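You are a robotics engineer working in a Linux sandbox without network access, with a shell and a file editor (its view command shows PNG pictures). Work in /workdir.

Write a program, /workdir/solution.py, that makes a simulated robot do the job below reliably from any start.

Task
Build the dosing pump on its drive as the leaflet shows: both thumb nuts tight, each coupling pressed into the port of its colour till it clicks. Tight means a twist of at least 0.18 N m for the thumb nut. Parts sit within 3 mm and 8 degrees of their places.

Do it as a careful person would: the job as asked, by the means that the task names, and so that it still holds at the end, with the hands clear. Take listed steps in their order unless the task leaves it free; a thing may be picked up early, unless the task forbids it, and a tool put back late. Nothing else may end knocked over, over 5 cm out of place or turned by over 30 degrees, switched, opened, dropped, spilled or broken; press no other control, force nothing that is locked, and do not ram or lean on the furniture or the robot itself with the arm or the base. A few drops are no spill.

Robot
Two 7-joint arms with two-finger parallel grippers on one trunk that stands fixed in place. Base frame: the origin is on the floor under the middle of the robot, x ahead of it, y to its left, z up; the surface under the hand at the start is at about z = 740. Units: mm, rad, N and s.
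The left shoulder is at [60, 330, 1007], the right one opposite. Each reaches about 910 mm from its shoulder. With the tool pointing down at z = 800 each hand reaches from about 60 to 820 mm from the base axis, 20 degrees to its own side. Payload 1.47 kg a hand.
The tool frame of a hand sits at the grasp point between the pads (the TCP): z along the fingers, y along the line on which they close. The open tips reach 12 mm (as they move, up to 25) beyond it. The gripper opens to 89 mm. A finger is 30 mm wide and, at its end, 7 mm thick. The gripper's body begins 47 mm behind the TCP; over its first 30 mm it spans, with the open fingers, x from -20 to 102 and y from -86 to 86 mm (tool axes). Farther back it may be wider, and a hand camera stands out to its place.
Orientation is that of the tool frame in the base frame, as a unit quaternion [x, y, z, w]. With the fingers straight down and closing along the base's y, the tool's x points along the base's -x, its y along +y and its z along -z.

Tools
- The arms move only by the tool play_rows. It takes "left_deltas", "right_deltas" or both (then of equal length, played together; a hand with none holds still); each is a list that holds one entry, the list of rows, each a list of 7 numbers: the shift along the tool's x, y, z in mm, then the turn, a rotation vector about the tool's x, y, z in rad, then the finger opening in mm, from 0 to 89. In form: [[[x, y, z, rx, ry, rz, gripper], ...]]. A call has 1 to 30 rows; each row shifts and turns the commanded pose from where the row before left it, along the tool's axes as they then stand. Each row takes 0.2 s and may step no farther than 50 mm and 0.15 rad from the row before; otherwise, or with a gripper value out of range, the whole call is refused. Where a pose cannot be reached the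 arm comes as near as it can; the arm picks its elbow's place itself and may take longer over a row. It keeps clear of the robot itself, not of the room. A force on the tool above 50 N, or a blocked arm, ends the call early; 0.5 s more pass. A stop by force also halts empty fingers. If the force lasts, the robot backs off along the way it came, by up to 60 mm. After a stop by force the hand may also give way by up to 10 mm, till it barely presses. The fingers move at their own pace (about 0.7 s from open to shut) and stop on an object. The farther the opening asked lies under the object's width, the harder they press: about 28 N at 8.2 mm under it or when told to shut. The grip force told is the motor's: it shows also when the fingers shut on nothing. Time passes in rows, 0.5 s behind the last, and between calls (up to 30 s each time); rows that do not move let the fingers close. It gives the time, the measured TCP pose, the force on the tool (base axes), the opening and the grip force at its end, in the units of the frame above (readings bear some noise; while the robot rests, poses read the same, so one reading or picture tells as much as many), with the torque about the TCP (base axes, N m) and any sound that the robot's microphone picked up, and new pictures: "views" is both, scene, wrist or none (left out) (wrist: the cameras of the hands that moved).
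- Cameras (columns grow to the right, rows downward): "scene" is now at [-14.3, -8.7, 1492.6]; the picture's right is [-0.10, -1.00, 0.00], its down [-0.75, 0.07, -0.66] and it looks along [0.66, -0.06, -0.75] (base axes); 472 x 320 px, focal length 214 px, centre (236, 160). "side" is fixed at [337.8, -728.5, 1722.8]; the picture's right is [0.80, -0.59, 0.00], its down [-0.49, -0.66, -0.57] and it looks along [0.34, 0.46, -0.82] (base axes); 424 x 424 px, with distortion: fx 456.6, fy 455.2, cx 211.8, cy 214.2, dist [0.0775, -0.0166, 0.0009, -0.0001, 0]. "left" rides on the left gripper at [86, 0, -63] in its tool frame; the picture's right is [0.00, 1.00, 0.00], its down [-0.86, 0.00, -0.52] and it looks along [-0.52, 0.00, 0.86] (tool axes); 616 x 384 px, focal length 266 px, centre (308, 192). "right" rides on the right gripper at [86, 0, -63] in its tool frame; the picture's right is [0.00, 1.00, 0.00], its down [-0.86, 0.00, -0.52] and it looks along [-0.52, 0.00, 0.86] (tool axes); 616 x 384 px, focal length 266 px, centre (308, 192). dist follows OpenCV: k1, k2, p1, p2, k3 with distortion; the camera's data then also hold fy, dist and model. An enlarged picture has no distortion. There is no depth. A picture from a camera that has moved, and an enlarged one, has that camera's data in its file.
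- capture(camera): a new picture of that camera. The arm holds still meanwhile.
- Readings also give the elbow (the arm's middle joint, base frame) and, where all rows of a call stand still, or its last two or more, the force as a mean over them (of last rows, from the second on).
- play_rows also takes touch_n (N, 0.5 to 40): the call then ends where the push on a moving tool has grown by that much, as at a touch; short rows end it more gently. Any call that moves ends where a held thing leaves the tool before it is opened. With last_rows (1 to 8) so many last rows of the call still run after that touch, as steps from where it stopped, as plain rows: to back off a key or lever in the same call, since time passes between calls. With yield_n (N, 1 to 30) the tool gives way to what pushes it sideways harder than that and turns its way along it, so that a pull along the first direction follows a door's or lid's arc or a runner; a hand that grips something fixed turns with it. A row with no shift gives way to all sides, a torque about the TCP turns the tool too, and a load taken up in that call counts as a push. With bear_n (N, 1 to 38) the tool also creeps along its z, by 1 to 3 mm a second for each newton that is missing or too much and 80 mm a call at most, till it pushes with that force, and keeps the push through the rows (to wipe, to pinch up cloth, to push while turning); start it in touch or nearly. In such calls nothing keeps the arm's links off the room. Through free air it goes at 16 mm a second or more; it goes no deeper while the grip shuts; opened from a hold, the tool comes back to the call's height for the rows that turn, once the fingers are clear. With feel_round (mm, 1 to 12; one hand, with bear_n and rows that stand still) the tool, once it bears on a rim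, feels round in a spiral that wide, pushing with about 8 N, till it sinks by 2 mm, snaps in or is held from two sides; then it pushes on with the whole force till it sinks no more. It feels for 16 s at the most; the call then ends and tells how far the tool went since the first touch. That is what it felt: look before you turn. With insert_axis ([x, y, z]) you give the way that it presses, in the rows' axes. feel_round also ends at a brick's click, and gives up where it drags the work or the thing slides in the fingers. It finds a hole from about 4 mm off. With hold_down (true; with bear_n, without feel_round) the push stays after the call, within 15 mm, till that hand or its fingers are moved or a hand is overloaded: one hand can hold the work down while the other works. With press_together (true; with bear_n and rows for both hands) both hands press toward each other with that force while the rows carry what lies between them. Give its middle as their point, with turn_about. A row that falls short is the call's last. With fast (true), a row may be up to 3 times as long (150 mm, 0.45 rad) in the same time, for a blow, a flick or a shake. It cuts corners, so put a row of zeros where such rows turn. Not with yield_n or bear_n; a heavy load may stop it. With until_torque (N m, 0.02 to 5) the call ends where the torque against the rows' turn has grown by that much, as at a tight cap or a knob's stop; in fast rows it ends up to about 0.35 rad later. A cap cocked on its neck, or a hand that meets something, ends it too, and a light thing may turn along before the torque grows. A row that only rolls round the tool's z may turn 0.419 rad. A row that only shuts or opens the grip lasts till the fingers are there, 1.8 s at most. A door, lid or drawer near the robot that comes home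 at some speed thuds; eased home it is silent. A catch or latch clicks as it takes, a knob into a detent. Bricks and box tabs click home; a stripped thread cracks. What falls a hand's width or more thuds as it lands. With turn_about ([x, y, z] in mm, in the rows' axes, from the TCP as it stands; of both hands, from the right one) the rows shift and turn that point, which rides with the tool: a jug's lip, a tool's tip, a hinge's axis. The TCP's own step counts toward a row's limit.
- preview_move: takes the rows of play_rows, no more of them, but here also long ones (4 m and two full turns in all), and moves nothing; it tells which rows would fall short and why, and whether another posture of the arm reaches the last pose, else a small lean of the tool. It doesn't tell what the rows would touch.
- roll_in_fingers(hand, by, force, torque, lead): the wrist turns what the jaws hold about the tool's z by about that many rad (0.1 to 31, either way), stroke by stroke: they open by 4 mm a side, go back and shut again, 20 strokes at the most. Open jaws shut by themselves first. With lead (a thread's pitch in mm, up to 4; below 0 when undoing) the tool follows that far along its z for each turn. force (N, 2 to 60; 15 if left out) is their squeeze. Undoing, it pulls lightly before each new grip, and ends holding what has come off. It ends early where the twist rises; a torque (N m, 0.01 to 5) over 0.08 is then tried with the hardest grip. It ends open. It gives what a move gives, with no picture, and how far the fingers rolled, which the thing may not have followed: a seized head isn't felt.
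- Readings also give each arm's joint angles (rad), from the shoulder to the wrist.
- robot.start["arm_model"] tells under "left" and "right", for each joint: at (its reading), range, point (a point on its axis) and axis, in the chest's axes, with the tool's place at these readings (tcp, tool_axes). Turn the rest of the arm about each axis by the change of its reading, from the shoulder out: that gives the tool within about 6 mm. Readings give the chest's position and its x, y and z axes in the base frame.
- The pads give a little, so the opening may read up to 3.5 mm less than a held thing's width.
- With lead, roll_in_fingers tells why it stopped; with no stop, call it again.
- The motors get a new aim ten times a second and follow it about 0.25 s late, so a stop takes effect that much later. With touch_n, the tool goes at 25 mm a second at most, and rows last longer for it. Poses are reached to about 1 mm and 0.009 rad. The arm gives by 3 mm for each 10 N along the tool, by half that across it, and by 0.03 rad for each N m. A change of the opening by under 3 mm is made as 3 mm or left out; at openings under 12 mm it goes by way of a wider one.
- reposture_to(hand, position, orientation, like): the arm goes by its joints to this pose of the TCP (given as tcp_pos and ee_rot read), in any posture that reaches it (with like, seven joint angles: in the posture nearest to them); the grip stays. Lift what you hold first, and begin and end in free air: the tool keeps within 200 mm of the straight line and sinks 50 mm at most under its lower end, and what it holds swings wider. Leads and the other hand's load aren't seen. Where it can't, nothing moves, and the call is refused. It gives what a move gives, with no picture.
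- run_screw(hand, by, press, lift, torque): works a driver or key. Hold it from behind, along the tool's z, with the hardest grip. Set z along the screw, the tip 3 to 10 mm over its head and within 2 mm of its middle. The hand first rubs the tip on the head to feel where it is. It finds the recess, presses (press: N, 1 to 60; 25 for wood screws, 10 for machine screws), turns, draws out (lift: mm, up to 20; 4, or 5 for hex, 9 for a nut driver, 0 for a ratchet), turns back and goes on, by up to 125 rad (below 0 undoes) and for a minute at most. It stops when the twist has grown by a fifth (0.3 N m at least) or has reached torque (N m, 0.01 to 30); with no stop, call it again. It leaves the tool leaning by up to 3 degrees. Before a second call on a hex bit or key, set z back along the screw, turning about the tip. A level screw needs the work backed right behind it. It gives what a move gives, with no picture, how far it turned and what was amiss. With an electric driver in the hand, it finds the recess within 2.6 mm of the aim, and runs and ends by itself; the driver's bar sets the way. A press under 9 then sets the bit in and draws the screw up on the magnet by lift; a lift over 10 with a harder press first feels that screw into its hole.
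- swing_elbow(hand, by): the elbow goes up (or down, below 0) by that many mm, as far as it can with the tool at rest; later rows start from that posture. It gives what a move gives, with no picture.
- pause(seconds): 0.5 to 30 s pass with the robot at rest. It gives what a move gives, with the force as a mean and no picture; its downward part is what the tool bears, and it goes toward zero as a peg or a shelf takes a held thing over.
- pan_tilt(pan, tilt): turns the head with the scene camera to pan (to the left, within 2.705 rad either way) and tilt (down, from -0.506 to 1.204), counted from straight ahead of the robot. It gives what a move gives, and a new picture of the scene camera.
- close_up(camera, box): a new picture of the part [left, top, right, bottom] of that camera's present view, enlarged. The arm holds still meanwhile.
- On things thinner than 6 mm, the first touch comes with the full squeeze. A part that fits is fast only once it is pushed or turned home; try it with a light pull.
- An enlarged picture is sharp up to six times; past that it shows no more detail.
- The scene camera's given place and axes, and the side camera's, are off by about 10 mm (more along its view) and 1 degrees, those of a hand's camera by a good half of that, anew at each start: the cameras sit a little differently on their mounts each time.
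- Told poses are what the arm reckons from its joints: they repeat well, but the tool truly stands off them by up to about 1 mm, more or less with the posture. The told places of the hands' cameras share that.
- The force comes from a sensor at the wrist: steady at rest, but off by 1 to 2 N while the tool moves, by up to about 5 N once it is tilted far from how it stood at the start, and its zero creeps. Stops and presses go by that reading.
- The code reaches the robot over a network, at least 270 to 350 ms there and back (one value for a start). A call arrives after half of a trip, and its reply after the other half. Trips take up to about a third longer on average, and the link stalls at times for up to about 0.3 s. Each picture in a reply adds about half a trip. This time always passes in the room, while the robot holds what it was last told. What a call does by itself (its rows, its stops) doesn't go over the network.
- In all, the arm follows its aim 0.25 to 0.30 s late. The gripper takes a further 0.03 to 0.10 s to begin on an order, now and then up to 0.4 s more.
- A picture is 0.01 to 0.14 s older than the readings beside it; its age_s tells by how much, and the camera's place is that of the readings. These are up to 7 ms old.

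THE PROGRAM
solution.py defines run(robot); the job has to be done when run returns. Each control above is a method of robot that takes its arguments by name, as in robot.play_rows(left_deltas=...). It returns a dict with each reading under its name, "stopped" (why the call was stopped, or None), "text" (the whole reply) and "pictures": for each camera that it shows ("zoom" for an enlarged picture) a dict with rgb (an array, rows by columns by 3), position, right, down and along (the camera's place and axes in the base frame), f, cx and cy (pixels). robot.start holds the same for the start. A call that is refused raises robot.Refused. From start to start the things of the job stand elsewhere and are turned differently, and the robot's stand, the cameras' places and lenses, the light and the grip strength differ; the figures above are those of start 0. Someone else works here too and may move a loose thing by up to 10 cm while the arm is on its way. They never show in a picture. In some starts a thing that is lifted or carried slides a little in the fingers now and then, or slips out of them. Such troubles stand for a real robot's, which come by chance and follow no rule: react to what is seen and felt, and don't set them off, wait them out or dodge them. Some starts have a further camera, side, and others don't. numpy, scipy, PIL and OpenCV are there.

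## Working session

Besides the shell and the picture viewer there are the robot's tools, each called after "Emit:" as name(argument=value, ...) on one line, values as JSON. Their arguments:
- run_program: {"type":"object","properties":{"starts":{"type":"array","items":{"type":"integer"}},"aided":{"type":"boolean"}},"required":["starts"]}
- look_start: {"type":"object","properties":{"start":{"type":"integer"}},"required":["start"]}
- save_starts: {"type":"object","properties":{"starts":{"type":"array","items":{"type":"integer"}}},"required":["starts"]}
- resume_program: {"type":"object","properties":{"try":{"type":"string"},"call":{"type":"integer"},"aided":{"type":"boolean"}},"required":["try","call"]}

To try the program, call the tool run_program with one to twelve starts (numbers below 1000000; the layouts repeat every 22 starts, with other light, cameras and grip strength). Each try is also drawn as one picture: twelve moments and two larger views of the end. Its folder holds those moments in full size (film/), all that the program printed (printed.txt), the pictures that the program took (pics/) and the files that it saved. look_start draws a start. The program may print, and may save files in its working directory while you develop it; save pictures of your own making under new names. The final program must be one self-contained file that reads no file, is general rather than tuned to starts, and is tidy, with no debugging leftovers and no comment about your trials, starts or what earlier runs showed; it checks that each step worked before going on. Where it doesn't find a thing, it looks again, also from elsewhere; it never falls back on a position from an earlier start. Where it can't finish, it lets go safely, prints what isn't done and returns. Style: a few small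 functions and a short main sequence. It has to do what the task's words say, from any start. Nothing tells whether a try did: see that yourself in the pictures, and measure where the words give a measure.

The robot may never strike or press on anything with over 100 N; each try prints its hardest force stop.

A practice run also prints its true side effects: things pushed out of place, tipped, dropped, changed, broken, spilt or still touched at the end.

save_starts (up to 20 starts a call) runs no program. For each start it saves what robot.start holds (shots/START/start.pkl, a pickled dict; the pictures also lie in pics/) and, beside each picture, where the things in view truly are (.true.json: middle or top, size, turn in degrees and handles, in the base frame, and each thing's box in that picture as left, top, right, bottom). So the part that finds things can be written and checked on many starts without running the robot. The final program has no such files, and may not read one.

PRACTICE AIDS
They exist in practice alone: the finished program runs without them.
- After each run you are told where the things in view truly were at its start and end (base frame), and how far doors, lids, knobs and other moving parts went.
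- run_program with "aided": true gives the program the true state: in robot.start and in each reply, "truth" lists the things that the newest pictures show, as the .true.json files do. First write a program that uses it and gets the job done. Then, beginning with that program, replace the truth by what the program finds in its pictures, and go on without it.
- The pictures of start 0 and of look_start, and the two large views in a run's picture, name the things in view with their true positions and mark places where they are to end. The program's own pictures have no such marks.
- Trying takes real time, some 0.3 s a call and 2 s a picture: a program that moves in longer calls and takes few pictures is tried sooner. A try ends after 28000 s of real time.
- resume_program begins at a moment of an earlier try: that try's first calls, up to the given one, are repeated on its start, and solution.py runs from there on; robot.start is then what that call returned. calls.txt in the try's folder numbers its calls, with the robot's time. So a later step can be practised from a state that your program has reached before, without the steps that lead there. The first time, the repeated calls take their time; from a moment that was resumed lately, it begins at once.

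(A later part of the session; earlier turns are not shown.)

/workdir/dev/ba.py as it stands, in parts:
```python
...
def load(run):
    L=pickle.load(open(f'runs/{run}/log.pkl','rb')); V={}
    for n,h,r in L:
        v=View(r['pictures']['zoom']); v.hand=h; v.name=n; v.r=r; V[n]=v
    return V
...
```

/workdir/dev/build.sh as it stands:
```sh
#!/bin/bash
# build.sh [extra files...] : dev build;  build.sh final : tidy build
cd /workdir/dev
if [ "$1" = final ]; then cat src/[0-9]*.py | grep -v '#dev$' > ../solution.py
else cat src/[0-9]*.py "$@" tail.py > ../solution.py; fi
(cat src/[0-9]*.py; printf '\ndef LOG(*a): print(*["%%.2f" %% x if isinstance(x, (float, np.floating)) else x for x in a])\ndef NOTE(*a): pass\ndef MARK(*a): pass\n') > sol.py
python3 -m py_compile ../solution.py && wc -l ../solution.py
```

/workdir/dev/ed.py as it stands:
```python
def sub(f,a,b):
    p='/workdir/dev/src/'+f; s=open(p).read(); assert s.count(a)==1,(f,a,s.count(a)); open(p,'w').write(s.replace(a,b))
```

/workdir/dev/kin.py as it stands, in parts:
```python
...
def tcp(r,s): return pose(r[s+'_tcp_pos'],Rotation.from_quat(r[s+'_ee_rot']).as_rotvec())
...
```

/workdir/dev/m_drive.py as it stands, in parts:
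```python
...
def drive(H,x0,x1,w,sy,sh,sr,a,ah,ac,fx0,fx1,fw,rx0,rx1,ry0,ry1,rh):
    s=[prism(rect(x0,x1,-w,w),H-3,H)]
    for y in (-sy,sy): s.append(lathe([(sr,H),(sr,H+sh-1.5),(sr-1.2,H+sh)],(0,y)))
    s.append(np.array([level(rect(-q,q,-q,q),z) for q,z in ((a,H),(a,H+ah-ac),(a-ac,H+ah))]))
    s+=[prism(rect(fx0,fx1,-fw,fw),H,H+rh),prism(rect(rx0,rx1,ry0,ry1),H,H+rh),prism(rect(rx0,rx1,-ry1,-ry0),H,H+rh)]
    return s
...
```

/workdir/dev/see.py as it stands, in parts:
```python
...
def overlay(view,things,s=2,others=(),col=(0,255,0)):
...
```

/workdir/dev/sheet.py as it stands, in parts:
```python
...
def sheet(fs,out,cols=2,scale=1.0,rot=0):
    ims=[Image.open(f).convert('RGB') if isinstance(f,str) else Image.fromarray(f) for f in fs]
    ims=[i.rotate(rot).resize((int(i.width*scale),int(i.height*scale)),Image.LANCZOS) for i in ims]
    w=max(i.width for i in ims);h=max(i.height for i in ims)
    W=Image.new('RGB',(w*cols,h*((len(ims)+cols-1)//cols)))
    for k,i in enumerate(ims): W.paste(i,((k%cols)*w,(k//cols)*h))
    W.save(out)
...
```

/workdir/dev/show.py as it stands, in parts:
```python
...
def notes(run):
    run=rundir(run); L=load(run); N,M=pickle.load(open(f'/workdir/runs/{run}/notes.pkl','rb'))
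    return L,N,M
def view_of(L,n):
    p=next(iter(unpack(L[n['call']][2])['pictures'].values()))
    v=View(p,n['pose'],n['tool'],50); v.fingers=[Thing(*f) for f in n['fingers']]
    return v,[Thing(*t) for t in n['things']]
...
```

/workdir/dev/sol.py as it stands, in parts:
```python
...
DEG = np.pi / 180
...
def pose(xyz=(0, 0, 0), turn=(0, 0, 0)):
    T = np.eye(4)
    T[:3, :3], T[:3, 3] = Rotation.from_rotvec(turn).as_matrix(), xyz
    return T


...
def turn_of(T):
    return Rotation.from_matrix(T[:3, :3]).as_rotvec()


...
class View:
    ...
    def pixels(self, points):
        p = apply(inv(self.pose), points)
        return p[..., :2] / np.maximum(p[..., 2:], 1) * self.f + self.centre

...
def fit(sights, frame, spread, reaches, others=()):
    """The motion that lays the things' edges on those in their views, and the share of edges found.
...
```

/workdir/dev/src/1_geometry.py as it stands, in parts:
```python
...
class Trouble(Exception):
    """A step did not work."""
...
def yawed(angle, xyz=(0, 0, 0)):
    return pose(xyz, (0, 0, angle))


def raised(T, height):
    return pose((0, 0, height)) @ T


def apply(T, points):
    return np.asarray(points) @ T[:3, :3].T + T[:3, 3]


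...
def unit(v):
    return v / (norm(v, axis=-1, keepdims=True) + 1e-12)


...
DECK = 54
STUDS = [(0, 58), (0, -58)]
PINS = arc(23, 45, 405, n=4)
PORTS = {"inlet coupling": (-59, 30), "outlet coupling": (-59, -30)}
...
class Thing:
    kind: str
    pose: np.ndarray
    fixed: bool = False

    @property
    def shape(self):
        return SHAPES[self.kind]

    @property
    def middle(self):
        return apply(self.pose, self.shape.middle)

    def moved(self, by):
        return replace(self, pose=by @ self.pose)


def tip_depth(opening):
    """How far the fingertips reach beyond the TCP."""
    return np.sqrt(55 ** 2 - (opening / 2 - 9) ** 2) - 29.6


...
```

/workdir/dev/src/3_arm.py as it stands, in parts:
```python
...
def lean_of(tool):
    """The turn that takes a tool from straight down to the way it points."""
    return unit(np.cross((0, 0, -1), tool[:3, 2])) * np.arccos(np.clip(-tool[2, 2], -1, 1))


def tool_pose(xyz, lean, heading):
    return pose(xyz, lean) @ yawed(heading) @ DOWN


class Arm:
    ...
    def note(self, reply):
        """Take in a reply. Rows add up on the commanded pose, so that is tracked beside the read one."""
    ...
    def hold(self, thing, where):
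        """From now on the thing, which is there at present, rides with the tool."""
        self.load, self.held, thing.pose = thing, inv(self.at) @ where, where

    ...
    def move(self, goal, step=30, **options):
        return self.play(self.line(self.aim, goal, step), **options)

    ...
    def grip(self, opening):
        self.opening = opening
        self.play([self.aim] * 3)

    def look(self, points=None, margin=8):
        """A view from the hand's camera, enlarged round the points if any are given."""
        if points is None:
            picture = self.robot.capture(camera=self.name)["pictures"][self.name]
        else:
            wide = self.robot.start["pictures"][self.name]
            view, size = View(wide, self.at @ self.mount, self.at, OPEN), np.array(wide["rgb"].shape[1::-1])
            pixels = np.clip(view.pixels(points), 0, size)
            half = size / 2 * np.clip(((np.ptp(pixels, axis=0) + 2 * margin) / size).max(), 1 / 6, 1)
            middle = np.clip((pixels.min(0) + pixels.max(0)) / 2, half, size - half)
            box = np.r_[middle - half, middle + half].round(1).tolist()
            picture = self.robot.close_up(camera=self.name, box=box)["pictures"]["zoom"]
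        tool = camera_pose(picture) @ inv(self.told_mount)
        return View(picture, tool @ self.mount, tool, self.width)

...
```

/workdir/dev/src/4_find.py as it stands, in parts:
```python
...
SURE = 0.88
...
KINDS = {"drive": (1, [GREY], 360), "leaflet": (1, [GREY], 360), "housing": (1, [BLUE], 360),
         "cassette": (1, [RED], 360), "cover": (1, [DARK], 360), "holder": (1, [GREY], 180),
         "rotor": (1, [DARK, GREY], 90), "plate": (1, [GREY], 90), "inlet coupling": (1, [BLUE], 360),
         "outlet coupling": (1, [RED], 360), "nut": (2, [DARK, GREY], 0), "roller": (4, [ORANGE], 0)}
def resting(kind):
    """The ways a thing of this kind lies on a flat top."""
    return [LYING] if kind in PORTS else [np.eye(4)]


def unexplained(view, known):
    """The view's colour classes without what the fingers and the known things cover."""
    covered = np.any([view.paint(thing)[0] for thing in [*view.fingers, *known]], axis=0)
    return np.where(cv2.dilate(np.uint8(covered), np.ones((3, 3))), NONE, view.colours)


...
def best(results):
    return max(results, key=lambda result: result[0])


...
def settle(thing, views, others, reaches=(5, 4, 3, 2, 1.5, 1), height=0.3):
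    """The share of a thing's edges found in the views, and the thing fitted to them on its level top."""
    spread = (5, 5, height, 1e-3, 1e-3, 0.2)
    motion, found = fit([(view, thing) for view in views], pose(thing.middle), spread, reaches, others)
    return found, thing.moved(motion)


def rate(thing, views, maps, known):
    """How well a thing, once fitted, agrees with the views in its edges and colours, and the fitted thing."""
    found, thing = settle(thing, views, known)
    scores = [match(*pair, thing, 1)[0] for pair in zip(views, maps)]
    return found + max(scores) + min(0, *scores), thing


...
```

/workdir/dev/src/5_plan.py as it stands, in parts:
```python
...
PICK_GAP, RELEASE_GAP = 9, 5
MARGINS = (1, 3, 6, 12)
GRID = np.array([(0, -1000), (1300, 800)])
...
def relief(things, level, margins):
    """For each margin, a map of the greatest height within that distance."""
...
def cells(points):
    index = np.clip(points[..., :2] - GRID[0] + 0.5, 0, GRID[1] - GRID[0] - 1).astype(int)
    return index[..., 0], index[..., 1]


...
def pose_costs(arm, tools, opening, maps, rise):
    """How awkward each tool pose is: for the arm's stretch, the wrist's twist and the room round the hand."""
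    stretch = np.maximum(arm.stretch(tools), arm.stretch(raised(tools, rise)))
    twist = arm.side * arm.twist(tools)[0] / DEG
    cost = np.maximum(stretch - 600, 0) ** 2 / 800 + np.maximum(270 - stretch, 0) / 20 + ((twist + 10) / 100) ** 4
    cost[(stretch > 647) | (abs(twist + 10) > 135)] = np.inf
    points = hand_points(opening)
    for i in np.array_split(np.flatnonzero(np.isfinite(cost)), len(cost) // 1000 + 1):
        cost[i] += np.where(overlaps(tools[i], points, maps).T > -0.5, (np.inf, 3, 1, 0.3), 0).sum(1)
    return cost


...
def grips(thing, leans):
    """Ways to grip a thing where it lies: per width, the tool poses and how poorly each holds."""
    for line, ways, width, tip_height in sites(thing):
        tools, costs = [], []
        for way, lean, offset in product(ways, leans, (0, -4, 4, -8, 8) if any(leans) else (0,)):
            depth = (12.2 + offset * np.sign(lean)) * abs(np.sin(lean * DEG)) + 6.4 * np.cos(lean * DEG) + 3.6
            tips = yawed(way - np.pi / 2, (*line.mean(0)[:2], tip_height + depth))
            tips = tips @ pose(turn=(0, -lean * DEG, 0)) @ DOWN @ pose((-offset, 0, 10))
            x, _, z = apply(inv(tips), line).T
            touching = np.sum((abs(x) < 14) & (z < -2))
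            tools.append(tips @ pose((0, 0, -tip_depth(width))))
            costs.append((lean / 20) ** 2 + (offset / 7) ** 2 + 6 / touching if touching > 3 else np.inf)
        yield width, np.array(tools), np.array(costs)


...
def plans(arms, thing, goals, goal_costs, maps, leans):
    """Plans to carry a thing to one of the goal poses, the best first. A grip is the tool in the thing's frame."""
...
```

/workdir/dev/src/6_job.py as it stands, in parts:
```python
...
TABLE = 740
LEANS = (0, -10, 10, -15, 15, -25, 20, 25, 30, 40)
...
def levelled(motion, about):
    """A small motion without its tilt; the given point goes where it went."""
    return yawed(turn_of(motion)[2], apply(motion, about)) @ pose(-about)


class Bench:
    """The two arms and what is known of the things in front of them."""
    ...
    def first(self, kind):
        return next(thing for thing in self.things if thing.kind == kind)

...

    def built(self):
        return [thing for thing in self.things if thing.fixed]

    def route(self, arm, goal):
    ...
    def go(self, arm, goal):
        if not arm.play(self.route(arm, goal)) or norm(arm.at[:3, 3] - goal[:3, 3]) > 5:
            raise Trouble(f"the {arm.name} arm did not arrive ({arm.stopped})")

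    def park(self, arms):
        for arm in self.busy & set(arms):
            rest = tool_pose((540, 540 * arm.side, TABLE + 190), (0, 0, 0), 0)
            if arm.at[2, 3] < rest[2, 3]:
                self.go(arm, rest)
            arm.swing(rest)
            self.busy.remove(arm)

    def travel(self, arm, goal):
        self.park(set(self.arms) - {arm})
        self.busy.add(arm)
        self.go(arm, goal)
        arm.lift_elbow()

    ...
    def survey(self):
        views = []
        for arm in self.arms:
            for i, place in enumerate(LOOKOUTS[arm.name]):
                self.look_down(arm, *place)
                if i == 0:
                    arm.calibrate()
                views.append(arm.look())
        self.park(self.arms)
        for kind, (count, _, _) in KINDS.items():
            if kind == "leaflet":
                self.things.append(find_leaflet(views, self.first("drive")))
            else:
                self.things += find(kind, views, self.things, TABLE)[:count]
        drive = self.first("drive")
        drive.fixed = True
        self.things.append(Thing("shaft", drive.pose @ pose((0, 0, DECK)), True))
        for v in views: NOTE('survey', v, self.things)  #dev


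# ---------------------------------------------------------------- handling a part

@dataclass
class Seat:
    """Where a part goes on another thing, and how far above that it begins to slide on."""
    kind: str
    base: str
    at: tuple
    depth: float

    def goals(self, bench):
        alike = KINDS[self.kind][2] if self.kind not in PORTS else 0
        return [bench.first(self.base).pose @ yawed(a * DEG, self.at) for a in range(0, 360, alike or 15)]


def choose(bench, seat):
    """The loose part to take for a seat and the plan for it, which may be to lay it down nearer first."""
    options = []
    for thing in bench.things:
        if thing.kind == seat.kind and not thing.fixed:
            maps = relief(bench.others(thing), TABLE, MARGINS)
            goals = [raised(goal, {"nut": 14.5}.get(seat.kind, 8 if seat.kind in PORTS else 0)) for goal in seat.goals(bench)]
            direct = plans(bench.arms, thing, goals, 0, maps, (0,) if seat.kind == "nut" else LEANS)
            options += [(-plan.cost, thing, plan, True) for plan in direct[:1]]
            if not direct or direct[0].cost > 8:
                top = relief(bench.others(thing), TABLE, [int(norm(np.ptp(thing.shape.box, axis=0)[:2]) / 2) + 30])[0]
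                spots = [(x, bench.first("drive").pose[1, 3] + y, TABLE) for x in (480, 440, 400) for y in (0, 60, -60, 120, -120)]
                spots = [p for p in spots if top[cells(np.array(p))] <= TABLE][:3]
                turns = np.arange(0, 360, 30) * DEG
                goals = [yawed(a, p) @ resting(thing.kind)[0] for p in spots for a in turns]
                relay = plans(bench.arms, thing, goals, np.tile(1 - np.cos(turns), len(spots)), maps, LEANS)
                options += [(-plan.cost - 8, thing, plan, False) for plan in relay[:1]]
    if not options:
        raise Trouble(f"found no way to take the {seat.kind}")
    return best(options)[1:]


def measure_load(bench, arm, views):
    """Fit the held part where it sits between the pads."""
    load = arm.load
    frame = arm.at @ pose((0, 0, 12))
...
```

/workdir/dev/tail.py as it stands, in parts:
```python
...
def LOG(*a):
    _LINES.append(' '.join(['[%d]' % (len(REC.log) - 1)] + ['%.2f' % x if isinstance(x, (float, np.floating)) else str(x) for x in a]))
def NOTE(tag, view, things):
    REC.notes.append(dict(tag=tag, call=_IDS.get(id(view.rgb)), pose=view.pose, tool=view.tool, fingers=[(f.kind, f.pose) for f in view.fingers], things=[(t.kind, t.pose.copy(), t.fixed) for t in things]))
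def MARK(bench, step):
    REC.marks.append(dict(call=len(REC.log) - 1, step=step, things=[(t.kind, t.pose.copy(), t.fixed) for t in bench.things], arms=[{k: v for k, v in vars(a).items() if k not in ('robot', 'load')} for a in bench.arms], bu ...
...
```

```bash
cd /workdir; export OMP_NUM_THREADS=1; python3 dev/show.py 14 41,42,44,66,69,92,114,116,124 3 1; python3 - <<'E'
import sys; sys.path.insert(0,'dev')
from kin import *
L=load('014_start0')
last=None
for i,(n,k,r) in enumerate(L):
    if n=='play_rows':
        s=list(k)[0].split('_')[0]; rows=list(k.values())[0][0]
        T=tcp(last,s); T0=T
        for row in rows: T=T@pose(row[:3],row[3:6])
        if len(rows)<6 or i>122: print(i,s,len(rows),'cmd',T[:3,3]-T0[:3,3],'got',tcp(r,s)[:3,3]-T0[:3,3],'rot',turn_of(T@inv(T0))/DEG,turn_of(tcp(r,s)@inv(T0))/DEG,r[s+'_contact_force'])
    if 'left_tcp_pos' in r: last=r
print(L[-1][2]['text'])
E
```

```text
9
3 left 3 cmd [ 0. -0. -0.] got [ 0.  -0.2  0.1] rot [ 0. -0.  0.] [ 0. -0.  0.] [-1.0, -0.5, 0.4]
5 left 3 cmd [-0. -0. -0.] got [0. 0. 0.] rot [ 0. -0.  0.] [ 0. -0.  0.] [-1.1, -0.5, 0.3]
7 left 3 cmd [ 0. -0.  0.] got [0. 0. 0.] rot [ 0. -0.  0.] [ 0. -0.  0.] [-1.0, -0.5, 0.4]
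18 right 3 cmd [-0.  0.  0.] got [-0.1  0.   0.1] rot [ 0. -0. -0.] [0.11 0.14 0.03] [0.0, -0.2, 0.1]
20 right 3 cmd [-0.  0.  0.] got [0. 0. 0.] rot [ 0. -0. -0.] [ 0. -0. -0.] [-0.2, -0.1, 0.0]
22 right 3 cmd [-0. -0. -0.] got [0. 0. 0.] rot [-0. -0.  0.] [ 0. -0. -0.] [0.1, -0.2, -0.1]
33 left 4 cmd [ 14.44 -36.15  -7.37] got [ 14.1 -35.3  -7.4] rot [-0.12 -1.77 -1.69] [-0.2  -1.63 -2.01] [-1.4, 0.1, -0.2]
35 left 2 cmd [ -0.11   0.31 -12.81] got [ -0.1   0.5 -12.6] rot [-0.01 -0.02 -1.75] [ 0.03 -0.48 -1.79] [-1.7, 0.0, -0.1]
37 left 3 cmd [-0.  0.  0.] got [-0.1  0.1  0.7] rot [-0.  0. -0.] [-0.04  0.27 -0.01] [-1.4, -0.2, 1.1]
38 left 4 cmd [-0.01 -0.01 35.  ] got [-0.4 -0.1 33.6] rot [0. 0. 0.] [-0. -0.  0.] [-1.5, 0.0, -0.5]
43 left 3 cmd [-0.55  0.14 -6.21] got [-0.4  0.  -6.4] rot [ 0.06 -0.38 -0.26] [-0.  0.  0.] [-2.0, 0.3, -0.6]
45 left 1 cmd [-0.63  0.31  0.24] got [-0.9  0.8  0.5] rot [-0.26 -0.08  0.35] [-0.52 -0.29  0.03] [-1.8, 0.6, -0.6]
47 left 1 cmd [ 0.29  0.1  -0.01] got [-0.1 -0.2 -0.2] rot [ 0.14 -0.07 -0.56] [ 0.49 -0.02 -0.55] [-2.0, 0.1, -1.0]
49 left 1 cmd [ 0.04 -0.33  0.05] got [ 0.3 -0.2 -0.2] rot [-0.09  0.27  0.57] [-0.47  0.01  0.45] [-2.0, 0.1, -0.9]
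51 left 3 cmd [ 0. -0.  0.] got [0.1 0.  0. ] rot [0. 0. 0.] [0. 0. 0.] [-2.0, 0.0, -0.4]
58 right 1 cmd [ 0.2  -0.05  0.15] got [ 0.  -0.3  0. ] rot [ 0.01 -0.01 -0.03] [-0.  0. -0.] [0.4, -0.2, -0.1]
60 right 2 cmd [ -0.49  -0.95 -12.91] got [  0.   -0.9 -13.3] rot [ 0.   -0.01 -8.24] [ 0.09  0.07 -8.37] [0.1, -0.1, 0.4]
62 right 3 cmd [-0. -0. -0.] got [ 0.2 -1.   0.3] rot [ 0. -0. -0.] [ 0.  0. -0.] [0.3, -0.1, 0.1]
63 right 4 cmd [ 0.04 -0.01 35.  ] got [ 0.4  0.4 35.5] rot [-0.  0.  0.] [ 0.04 -0.11 -0.  ] [0.4, 0.2, -0.3]
68 right 3 cmd [-0.34 -0.98 -8.04] got [ 0.  -1.2 -7. ] rot [-0.81  1.21  1.71] [-0.49  1.1   1.75] [0.0, 0.1, 0.3]
70 right 2 cmd [ 0.05 -0.67  1.43] got [ 0.8 -1.2  0.2] rot [ 0.78 -1.24  0.91] [ 0.56 -1.18  1.03] [0.3, -0.3, 0.1]
72 right 1 cmd [ 0.02  0.17 -0.23] got [-0.3  0.5  0.1] rot [-0.06 -0.26  0.76] [-0.14 -0.07  0.45] [-0.1, 0.0, -0.2]
74 right 1 cmd [-0.3   0.55  0.15] got [-0.8  1.  -0.1] rot [-0.08  0.06 -0.59] [ 0.02  0.02 -0.36] [0.1, -0.1, -0.2]
76 right 3 cmd [-0.  0.  0.] got [0. 0. 0.] rot [-0.  0. -0.] [-0.09 -0.04 -0.11] [0.0, 0.1, 0.1]
83 left 2 cmd [ -0.25   0.23 -12.93] got [ -0.7   0.7 -13.2] rot [-0.04  0.01  3.1 ] [-0.09 -0.03  3.28] [-0.9, 0.0, -0.2]
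85 left 3 cmd [ 0. -0. -0.] got [-0.1  0.   0.2] rot [-0. -0.  0.] [-0. -0.  0.] [-0.9, -0.2, 0.1]
86 left 4 cmd [-0.05 -0.03 35.  ] got [ 0.  -0.3 35.5] rot [0. 0. 0.] [-0. -0.  0.] [-1.0, 0.1, -0.2]
91 left 3 cmd [ 0.17  1.3  -7.73] got [-0.1  1.2 -8. ] rot [ 0.11  0.5  -0.49] [ 0.09  0.55 -0.5 ] [-1.1, 0.0, -0.4]
93 left 1 cmd [-0.07  0.36 -0.59] got [-0.2  1.1 -1.5] rot [ 0.01 -0.05 -0.41] [ 0.1   0.08 -0.58] [-1.3, -0.2, -0.3]
96 left 3 cmd [ 0. -0.  0.] got [-1.2 -0.1 -3.1] rot [ 0.  0. -0.] [ 0.  0. -0.] [-1.3, 0.0, -0.6]
105 right 2 cmd [ -0.5   -0.84 -13.24] got [ -1.1  -0.3 -13.6] rot [ 0.01 -0.03 -0.56] [ 0.02  0.09 -0.52] [-0.3, -0.1, 0.0]
107 right 3 cmd [0. 0. 0.] got [-0.2 -0.1 -0.1] rot [0. 0. 0.] [-0.13 -0.56 -0.13] [-0.1, -0.3, -0.3]
108 right 4 cmd [-0.17  0.08 35.  ] got [ 0.  -0.3 34.8] rot [-0.  0. -0.] [-0.  0.  0.] [-0.2, 0.0, -0.2]
113 right 3 cmd [ 0.18 -1.13 -8.19] got [ 0.  -0.7 -8.4] rot [ 0.88 -0.78 -0.16] [ 0.84 -0.52 -0.07] [-0.2, -0.1, 0.1]
115 right 2 cmd [0.76 0.28 0.42] got [0.8 0.1 1. ] rot [-0.53  1.55  0.68] [-0.45  1.04  0.5 ] [0.2, -0.1, -0.2]
117 right 2 cmd [1.07 0.33 4.75] got [1.1 0.3 5. ] rot [-0.51  0.71  0.5 ] [-0.41  0.78  0.5 ] [0.1, -0.3, 0.0]
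120 right 3 cmd [0. 0. 0.] got [-0.1  0.   0.1] rot [-0. -0.  0.] [-0. -0.  0.] [0.0, -0.1, 0.0]
123 right 10 cmd [113.02  53.56 -46.69] got [113.1  53.2 -47.7] rot [-8.29 39.29 -6.36] [-8.05 39.54 -6.48] [0.7, 0.3, 0.7]
125 right 2 cmd [ -0.26   0.04 -12.79] got [  0.6   0.6 -11.4] rot [-0.03 -0.04  2.89] [-0.21 -0.25  2.99] [2.5, 0.2, 1.4]
126 right 9 cmd [ -0.02  -0.07 -32.18] got [-0.3 -0.2 -5.6] rot [-0.    0.02  0.01] [ 0.01 -0.11 -0.23] [5.6, 1.4, -3.1]
t: 268.7
left_tcp_pos: [540.5, 540.1, 930.2]
left_ee_rot: [1.0, 0.002, -0.002, 0.0]
left_contact_force: [-0.3, -0.4, -0.2]
left_ft_torque: [0.07, -0.05, 0.01]
left_width: 24.0
left_grip_force: 0.0
left_joint angles: [-0.457, 0.216, 0.049, 1.881, -0.014, 1.049, -0.398]
left_elbow: [163.0, 377.9, 1281.9]
right_tcp_pos: [744.2, -126.2, 795.7]
right_ee_rot: [0.995, 0.102, 0.002, 0.0]
right_contact_force: [5.6, 1.4, -3.1]
right_ft_torque: [-0.07, -0.17, -0.12]
right_width: 26.8
right_grip_force: 0.1
right_joint angles: [0.241, 1.14, 0.119, 0.771, -0.115, 1.232, 0.126]
right_elbow: [338.0, -255.1, 1081.9]
right joints allow a turn about the tool's z of: [3.142, -3.316]
chest position: [0.2, -0.0, 1007.0]
chest axes: [[1.0, 0.0, -0.0002], [0.0, 1.0, 0.0], [0.0002, 0.0, 1.0]]
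head pan, tilt: [-0.098, 0.85]
stopped in row 3 (right hand): the force on the tool changed by as much as was asked; the commanded pose now lies on the row's line, as far along as the tool got
```

View /tmp/s.png

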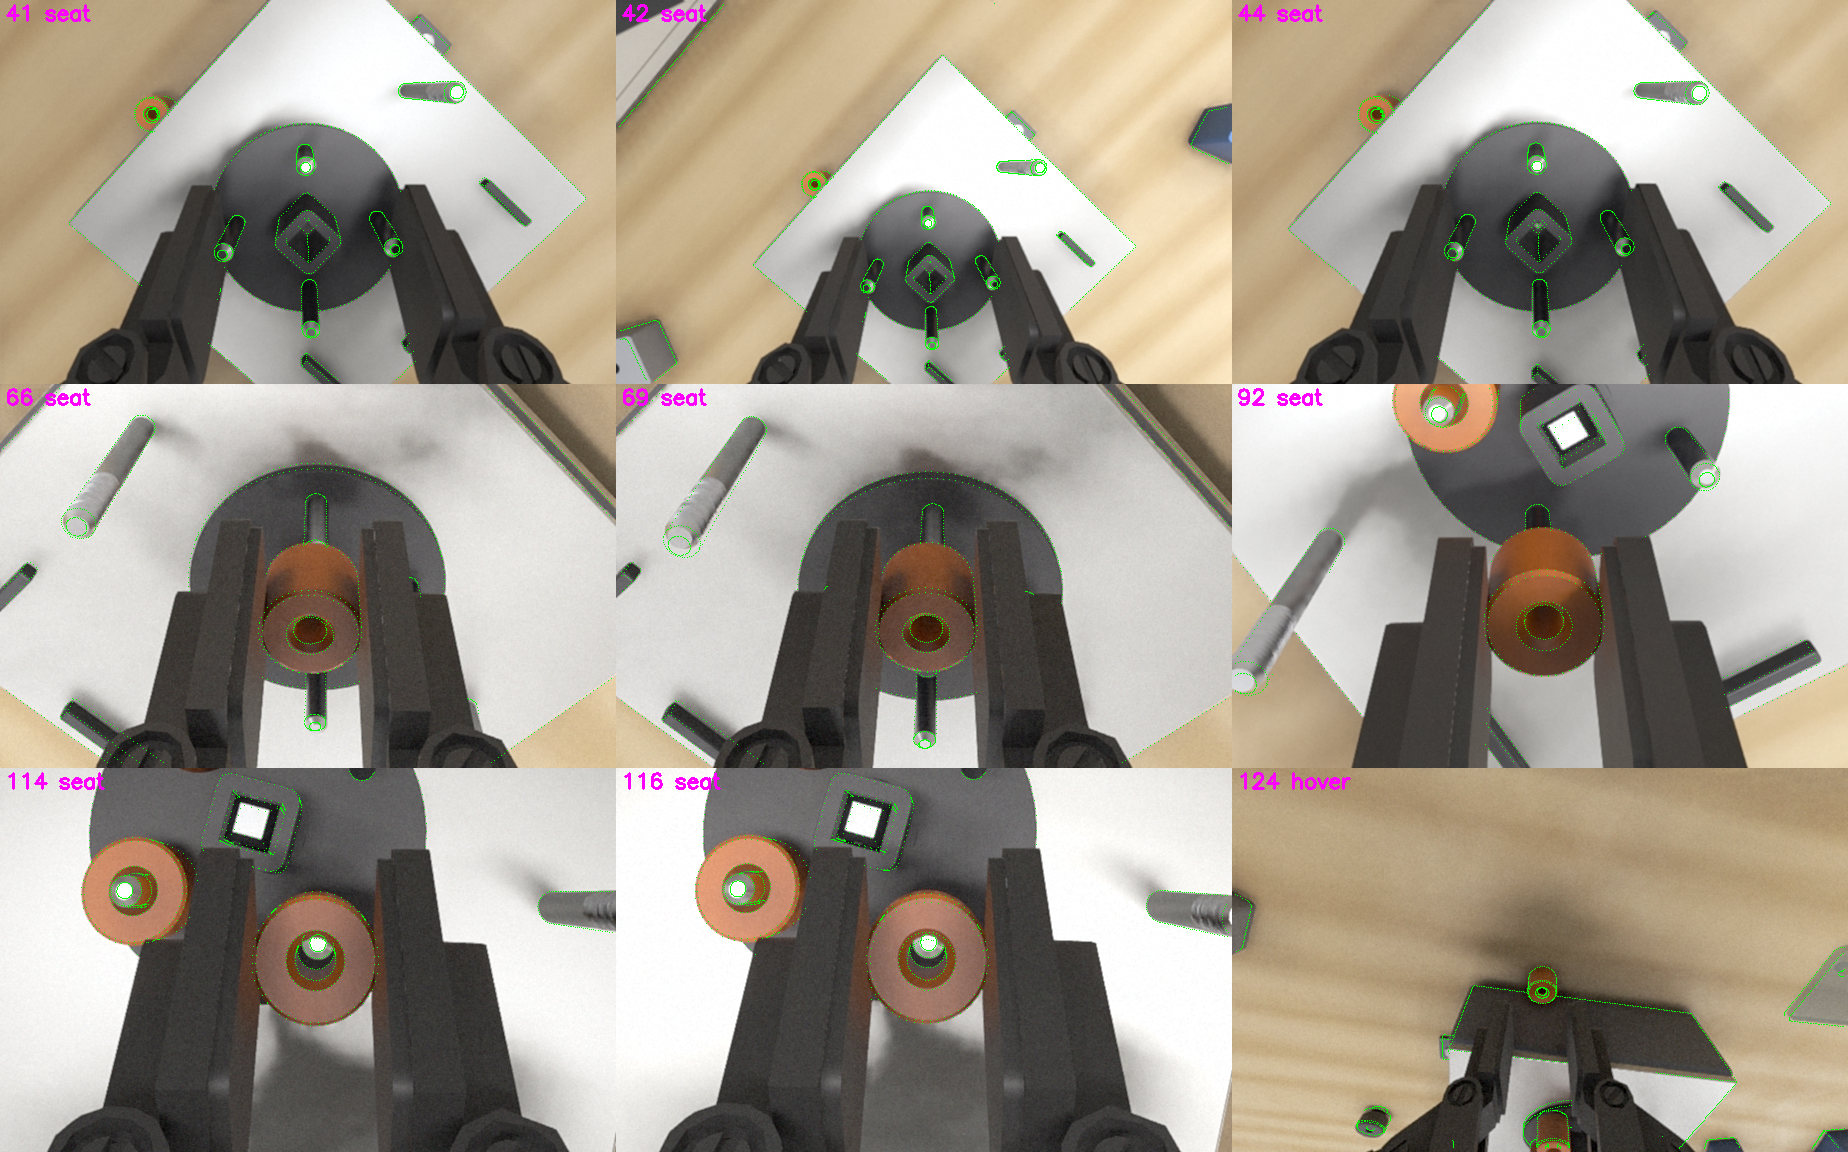

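```bash
cd /workdir; export OMP_NUM_THREADS=1; cat > /tmp/a.py <<'E'
import sys; sys.path.insert(0,'dev')
from show import *
L,N,M=notes(14); ims=[]
for c in (64,87,92,109,114,116):
    n=next(n for n in N if n['call']==c); v,things=view_of(L,n)
    t=min((t for t in things if t.kind=='roller'),key=lambda t:norm(t.middle-v.tool[:3,3]))
    x,y=v.pixels(t.middle); r=int(17*v.f/norm(t.middle-v.eye))
    s=4; im=overlay(v,[t],s,gamma=.7)
    x,y,r=int(x*s),int(y*s),r*s
    im=np.pad(im,((r,r),(r,r),(0,0)))[y:y+2*r,x:x+2*r]; ims.append(cv2.resize(im,(600,600),interpolation=cv2.INTER_AREA))
sheet(ims,'/tmp/s.png',3)
E
python3 /tmp/a.py
```

```text
(no output)
```

View /tmp/s.png

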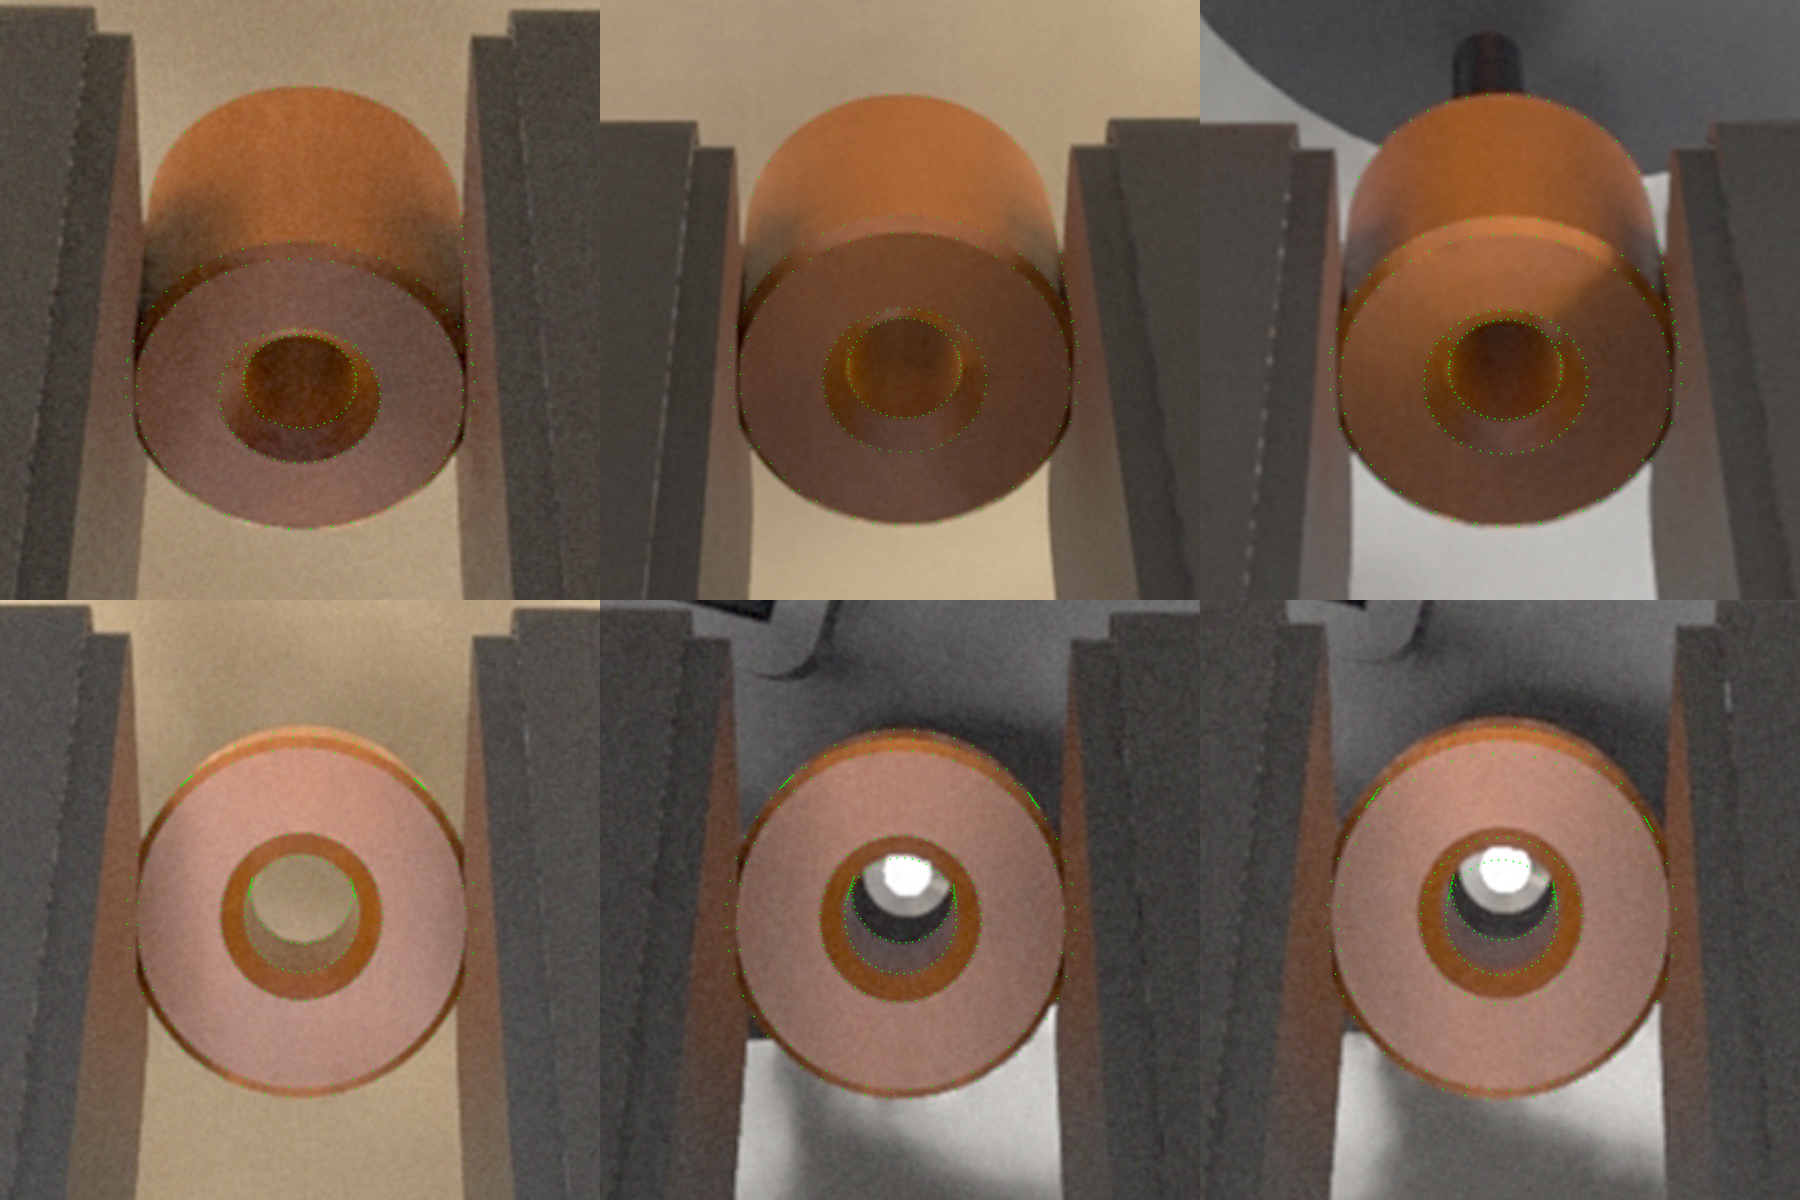

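```bash
cd /workdir/dev; python3 - <<'E'
from ed import sub
sub('1_geometry.py','''    fixed: bool = False

''','''    on: str = None

''')
sub('1_geometry.py','''    def moved(self, by):''','''    @property
    def round(self):
        return self.kind in ("roller", "nut", *PORTS)

    def moved(self, by):''')
sub('4_find.py','''    spread = (5, 5, height, 1e-3, 1e-3, 0.2)
''','''    spread = (5, 5, height, 1e-3, 1e-3, 1e-3 if thing.round and abs(thing.pose[2, 2]) > 0.5 else 0.2)
''')
sub('3_arm.py','tool, self.width)','tool, self.width - (2 if self.load else 0))')
sub('5_plan.py','MARGINS = (1, 3, 6, 12)','MARGINS, CRAMPED = (1, 3, 5, 10), (np.inf, 6, 1.5, 0.3)')
sub('5_plan.py','(np.inf, 3, 1, 0.3), 0)','CRAMPED, 0)')
sub('5_plan.py','(0, -4, 4, -8, 8) if','(0, -4, 4, -8, 8, -11, 11) if')
s=open('src/6_job.py').read()
a=s.index('# ---------------------------------------------------------------- handling a part')
s=s[:a].replace('''    def built(self):
        return [thing for thing in self.things if thing.fixed]
''','''    def group(self, kind):
        """The thing of this kind and all that is built on it."""
        return [self.first(kind)] + [part for thing in self.things if thing.on == kind
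                                     for part in ([thing] if thing.round else self.group(thing.kind))]
''').replace('''        drive = self.first("drive")
        drive.fixed = True
        self.things.append(Thing("shaft", drive.pose @ pose((0, 0, DECK)), True))
''','''        self.things.append(Thing("shaft", self.first("drive").pose @ pose((0, 0, DECK)), "drive"))
''')
s+='''# ---------------------------------------------------------------- handling a part

FINE = (1, 0.7, 0.5, 0.4, 0.3, 0.3)


@dataclass
class Seat:
    """Where a part goes on another thing, how far above that it begins to slide on, and where it is let go."""
    kind: str
    base: str
    at: tuple
    entry: float
    stop: float = 0

    def goals(self, bench, height=0):
        alike = KINDS[self.kind][2] if self.kind not in PORTS else 0
        return [raised(bench.first(self.base).pose, height) @ yawed(a * DEG, self.at)
                for a in range(0, 360, alike or 15)]


def choose(bench, seat):
    """The loose part to take for a seat and the plan for it, which may be to lay it down nearer first."""
    options = []
    for thing in bench.things:
        if thing.kind == seat.kind and not thing.on:
            maps = relief(bench.others(thing), TABLE, MARGINS)
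            direct = plans(bench.arms, thing, seat.goals(bench, seat.stop), 0, maps, (0,) if seat.kind == "nut" else LEANS)
            options += [(-plan.cost, thing, plan, True) for plan in direct[:1]]
            if not direct or direct[0].cost > 8:
                top = relief(bench.others(thing), TABLE, [int(norm(np.ptp(thing.shape.box, axis=0)[:2]) / 2) + 30])[0]
                spots = [(x, bench.first("drive").pose[1, 3] + y, TABLE) for x in (480, 440, 400) for y in (0, 60, -60, 120, -120)]
                spots = [p for p in spots if top[cells(np.array(p))] <= TABLE][:3]
                turns = np.arange(0, 360, 30) * DEG
                goals = [yawed(a, p) @ resting(thing.kind)[0] for p in spots for a in turns]
                relay = plans(bench.arms, thing, goals, np.tile(1 - np.cos(turns), len(spots)), maps, LEANS)
                options += [(-plan.cost - 8, thing, plan, False) for plan in relay[:1]]
    if not options:
        raise Trouble(f"found no way to take the {seat.kind}")
    return best(options)[1:]


def measure_load(bench, arm, views):
    """Fit the held part between the pads, where it can shift along them and tilt about the line they close on."""
    load, others = arm.load, bench.others(arm.load)
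    frame = arm.at @ pose((0, 0, 12), (0, np.arctan2(arm.held[0, 2], arm.held[2, 2]), 0))
    spread = (2, 0.7, 2, 0.02, 0.06, 1e-3 if load.round else 0.06)

    def refit(start, reaches):
        motion, found = fit([(view, load.moved(start)) for view in views], frame, spread, reaches, others)
        return found, motion @ start

    rough = refit(np.eye(4), (3, 2, 1.5, 1))[1]
    sight = unit(apply(rough, load.middle) - views[0].eye)
    tries = [refit(start, FINE) for start in [np.eye(4), *(pose(sight * d) @ rough for d in (-4, 0, 4))]]
    found, motion = best((found - norm(apply(motion, load.middle) - load.middle) / 100, motion) for found, motion in tries)
    arm.hold(load, motion @ load.pose)
    LOG('  load', found, (inv(frame) @ motion @ frame)[:3, 3], turn_of(inv(frame) @ motion @ frame) / DEG, np.array([t[0] for t in tries]))  #dev
    return found


def take(bench, thing, plan):
    arm = plan.arm
    arm.opening = plan.width + PICK_GAP
    bench.travel(arm, raised(thing.pose @ plan.grip, 45))
    view, others = arm.look(), bench.others(thing)
    score, seen = rate(thing, [view], [unexplained(view, others)], others)
    LOG('  seen', score, seen.middle, seen.middle - thing.middle)  #dev
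    NOTE('hover', view, [seen] + others)  #dev
    if score < SURE:
        raise Trouble(f"the {thing.kind} is not where it was")
    thing.pose = seen.pose
    tool = thing.pose @ plan.grip
    if not arm.move(tool, 4, touch_n=3):
        raise Trouble(f"the hand met something on its way down to the {thing.kind}")
    arm.grip(max(plan.width - 9, 0))
    LOG('  grip', arm.width, plan.width, arm.force)  #dev
    if not -4 < arm.width - plan.width < 2:
        raise Trouble(f"the {thing.kind} is not in the fingers")
    off_centre = (inv(arm.at) @ tool)[1, 3]
    arm.hold(thing, pose(-off_centre * arm.at[:3, 1]) @ thing.pose)
    if not arm.move(raised(arm.aim, 35), 10):
        raise Trouble(f"lost the {thing.kind}")
    view = arm.look(apply(thing.pose, thing.shape.box), 25)
    measure_load(bench, arm, [view])
    NOTE('lifted', view, bench.things)  #dev


def lower(arm, depth, force):
    """Go down under guard; how much of the way is left."""
    goal = raised(arm.aim, -depth)
    arm.move(goal, 1.5, touch_n=force)
    LOG('  lower', depth, 'left', arm.at[2, 3] - goal[2, 3], arm.force, bool(arm.stopped))  #dev
    return arm.at[2, 3] - goal[2, 3]


def let_go(arm):
    arm.load, arm.aim = None, arm.at
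    arm.grip(arm.width + RELEASE_GAP + 1)
    arm.move(raised(arm.aim, 30), 4, touch_n=4)
    LOG('  away', arm.force, arm.stopped)  #dev


def lay_down(bench, arm, goal):
    bench.travel(arm, raised(goal, 12) @ inv(arm.held))
    lower(arm, 15, 2)
    arm.load.pose = goal
    let_go(arm)


def measure_seat(bench, seat, views):
    """Fit all that is built so far, then the part that carries the seat, which has some play."""
    place = seat.goals(bench)[0][:3, 3]
    stages = [("drive", place, (2, 2, 1, 0.01, 0.01, 0.02), (3, 2, 1.5, *FINE))]
    if seat.base != "drive":
        play = 1 if seat.base == "cassette" else 0.3
        stages += [(seat.base, bench.first(seat.base).middle, (play, play, 0.3, 1e-3, 1e-3, 0.1), (2, 1.5, *FINE))]
    camera = np.eye(4)
    for kind, about, spread, reaches in stages:
        group = bench.group(kind)
        for view in views:
            view.pose = inv(camera) @ view.pose
            view.eye = view.pose[:3, 3]
        motion, found = fit([(view, thing) for view in views for thing in group], pose(about), spread, reaches, bench.things)
        LOG('  seat', kind, found, apply(motion, about) - about, turn_of(motion) / DEG)  #dev
        camera = motion @ inv(levelled(motion, about))
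        for thing in group:
            thing.pose = levelled(motion, about) @ thing.pose
    for v in views: NOTE('seat', v, bench.things)  #dev


def align(bench, arm, seat, turn):
    """Bring the held part just over its seat."""
    load = arm.load

    def over(gap):
        return seat.goals(bench, seat.entry + gap)[turn] @ inv(arm.held)

    bench.travel(arm, over(8))
    for n in range(3):
        both = [apply(raised(load.pose, -h), load.shape.box) for h in (0, seat.entry + 8)]
        views = [arm.look(np.vstack(both), 30), arm.look()]
        measure_load(bench, arm, views)
        measure_seat(bench, seat, views)
        change = inv(arm.at) @ over(8)
        LOG('  change', change[:3, 3], turn_of(change) / DEG)  #dev
        if norm(change[:3, 3]) < 4 and norm(turn_of(change)) < 4 * DEG:
            break
        arm.move(over(8), 5, touch_n=3)
    for _ in range(3):
        arm.move(over(2.5), 3, touch_n=3)
        miss = over(2.5)[:2, 3] - arm.at[:2, 3]
        LOG('  miss', miss, bool(arm.stopped))  #dev
        if norm(miss) < 0.6:
            break


def tighten(bench, arm, nut, goal):
    for _ in range(6):
        arm.load = None
        arm.note(arm.robot.roll_in_fingers(hand=arm.name, by=31, lead=1, torque=0.25))
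        LOG('  roll', arm.at[:3, 3], arm.force, '\\n', arm.text)  #dev
        arm.opening = arm.width
        if arm.stopped or 'twist' in arm.text:
            break
    arm.move(raised(arm.aim, 30), 4, touch_n=4)


def press(bench, arm, coupling, goal):
    arm.opening = 0
    top = apply(goal, (0, 0, 33 + tip_depth(0)))
    tools = np.array([tool_pose(top, (0, 0, 0), a * DEG) for a in range(0, 360, 15)])
    maps = relief(bench.others(coupling), TABLE, MARGINS)
    cost, arm, tool = best((-cost, arm, tool) for arm in bench.arms for cost, tool in zip(pose_costs(arm, tools, 0, maps, 30), tools))
    arm.opening = 0
    bench.travel(arm, raised(tool, 22))
    lower(arm, 25, 3)
    LOG('  top', arm.at[2, 3] - tool[2, 3])  #dev
    for _ in range(8):
        arm.move(raised(arm.aim, -2), 0.5)
        LOG('  press', arm.at[2, 3] - tool[2, 3], arm.force, [l for l in arm.text.split('\\n') if 'click' in l or 'sound' in l])  #dev
        if 'click' in arm.text or arm.force[2] > 36:
            break
    arm.move(raised(arm.aim, 30), 5)


def install(bench, seat):
    while True:
        thing, plan, direct = choose(bench, seat)
        LOG(seat.kind, thing.middle, plan.arm.name, 'cost', plan.cost, 'lean', norm(lean_of(thing.pose @ plan.grip)) / DEG, 'direct' if direct else 'relay')  #dev
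        take(bench, thing, plan)
        if direct:
            break
        lay_down(bench, plan.arm, plan.goal)
    arm = plan.arm
    turn = np.argmin([norm(turn_of(inv(g) @ plan.goal)) for g in seat.goals(bench)])
    align(bench, arm, seat, turn)
    goal = seat.goals(bench)[turn]
    lower(arm, thing.pose[2, 3] - goal[2, 3] - seat.stop + 3, 4)
    LOG('  seated', thing.pose[:3, 3] - goal[:3, 3], np.array(arm.joints))  #dev
    if thing.pose[2, 3] - goal[2, 3] - seat.stop > 2:
        arm.play([arm.aim] * 3, bear_n=10, feel_round=4, insert_axis=(-arm.at[2, :3]).tolist())
        LOG('  feel', arm.text, thing.pose[:3, 3] - goal[:3, 3], arm.force)  #dev
        if thing.pose[2, 3] - goal[2, 3] - seat.stop > 2:
            lower(arm, thing.pose[2, 3] - goal[2, 3] - seat.stop + 3, 4)
    if thing.pose[2, 3] - goal[2, 3] - seat.stop > 2:
        raise Trouble(f"the {seat.kind} does not go on")
    if seat.kind == "nut":
        tighten(bench, arm, thing, goal)
    else:
        let_go(arm)
    thing.pose, thing.on = goal, seat.base
    if seat.kind in PORTS:
        thing.pose = raised(goal, seat.stop)
        press(bench, arm, thing, goal)
        thing.pose = goal
        arm = next(iter(bench.busy))
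    view = arm.look(apply(thing.pose, thing.shape.box), 60)
    NOTE('after', view, bench.things)  #dev


STEPS = [Seat("rotor", "shaft", (0, 0, 1), 17.3),
         *(Seat("roller", "rotor", (*pin, 4), 22) for pin in PINS),
         Seat("plate", "rotor", (0, 0, 20), 6),
         Seat("housing", "drive", (0, 0, DECK), 47.5),
         Seat("cassette", "drive", (0, 0, DECK), 27),
         Seat("cover", "drive", (0, 0, DECK + 26.8), 20.7),
         *(Seat("nut", "drive", (*stud, DECK + 31.2), 16.3, 14.5) for stud in STUDS),
         *(Seat(kind, "cassette", (*port, 24), 14, 8) for kind, port in PORTS.items())]


def run(robot):
    bench = Bench(robot)
    bench.survey()
    for seat in STEPS:
        install(bench, seat)
        MARK(bench, STEPS.index(seat))  #dev
    bench.park(bench.arms)
'''
open('src/6_job.py','w').write(s)
t=open('tail.py').read().replace('t.fixed','t.on'); open('tail.py','w').write(t)
E
./build.sh
```

```text
1108 ../solution.py
```

Emit:
run_program(starts=[0])

```text
start 0: the program ran to its end; ended at 319 s after 134 calls; force stops 0; side effects: pump plate is still touched; picture: runs/015_start0/film.png
truly, at the start (base frame, mm): pump rotor middle [767.0, -26.0, 753.0], turned 16.0 degrees; pump roller middle [493.0, -6.0, 748.0], turned -146.0 degrees; pump roller middle [762.0, 278.0, 748.0], turned 8.0 degrees; pump roller middle [684.0, 204.0, 748.0], turned -94.0 degrees; rotor plate middle [647.0, 151.0, 750.0], turned -177.0 degrees; pump housing middle [541.0, -414.0, 753.0], turned 110.0 degrees; tube cassette middle [692.0, -618.0, 752.0], turned 88.0 degrees; pump cover middle [785.0, -371.0, 750.0], turned -88.0 degrees; thumb nut middle [556.0, -85.0, 749.0], turned 77.0 degrees; thumb nut middle [550.0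, 7.0, 749.0], turned -37.0 degrees; inlet coupling middle [824.0, 126.0, 748.0], turned -76.0 degrees; outlet coupling middle [564.0, 249.0, 748.0], turned -39.0 degrees; coupling holder middle [769.0, 97.0, 751.0], turned -120.0 degrees
truly, at the end (base frame, mm): pump rotor middle [660.0, -159.0, 808.0], turned 1.0 degrees; pump roller middle [677.0, -143.0, 807.0], turned -163.0 degrees; pump roller middle [644.0, -144.0, 807.0], turned -22.0 degrees; pump roller middle [644.0, -176.0, 807.0], turned -108.0 degrees; pump roller middle [677.0, -175.0, 807.0], turned -135.0 degrees; rotor plate middle [661.0, -159.0, 826.0], turned -179.0 degrees; pump housing middle [541.0, -414.0, 753.0], turned 110.0 degrees; tube cassette middle [692.0, -618.0, 752.0], turned 88.0 degrees; pump cover middle [785.0, -371.0, 750.0], turned -88.0 degrees; thumb nut middle [556.0, -85.0, 749.0], turned 77.0 degrees; thumb nut middle [550.0, 7.0, 749.0], turned -37.0 degrees; inlet coupling middle [824.0, 126.0, 748.0], turned -76.0 degrees; outlet coupling middle [564.0, 249.0, 748.0], turned -39.0 degrees; coupling holder middle [769.0, 97.0, 751.0], turned -120.0 degrees; leaflet middle [967.0, -169.0, 873.0], turned -91.0 degrees
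  File "solution.py", line 1101, in run
    _run(REC)
    ~~~~^^^^^
  File "solution.py", line 1060, in run
    install(bench, seat)
    ~~~~~~~^^^^^^^^^^^^^
  File "solution.py", line 1031, in install
    raise Trouble(f"the {seat.kind} does not go on")
<run_path>.Trouble: the plate does not go on

calls 135 cpu 38
```

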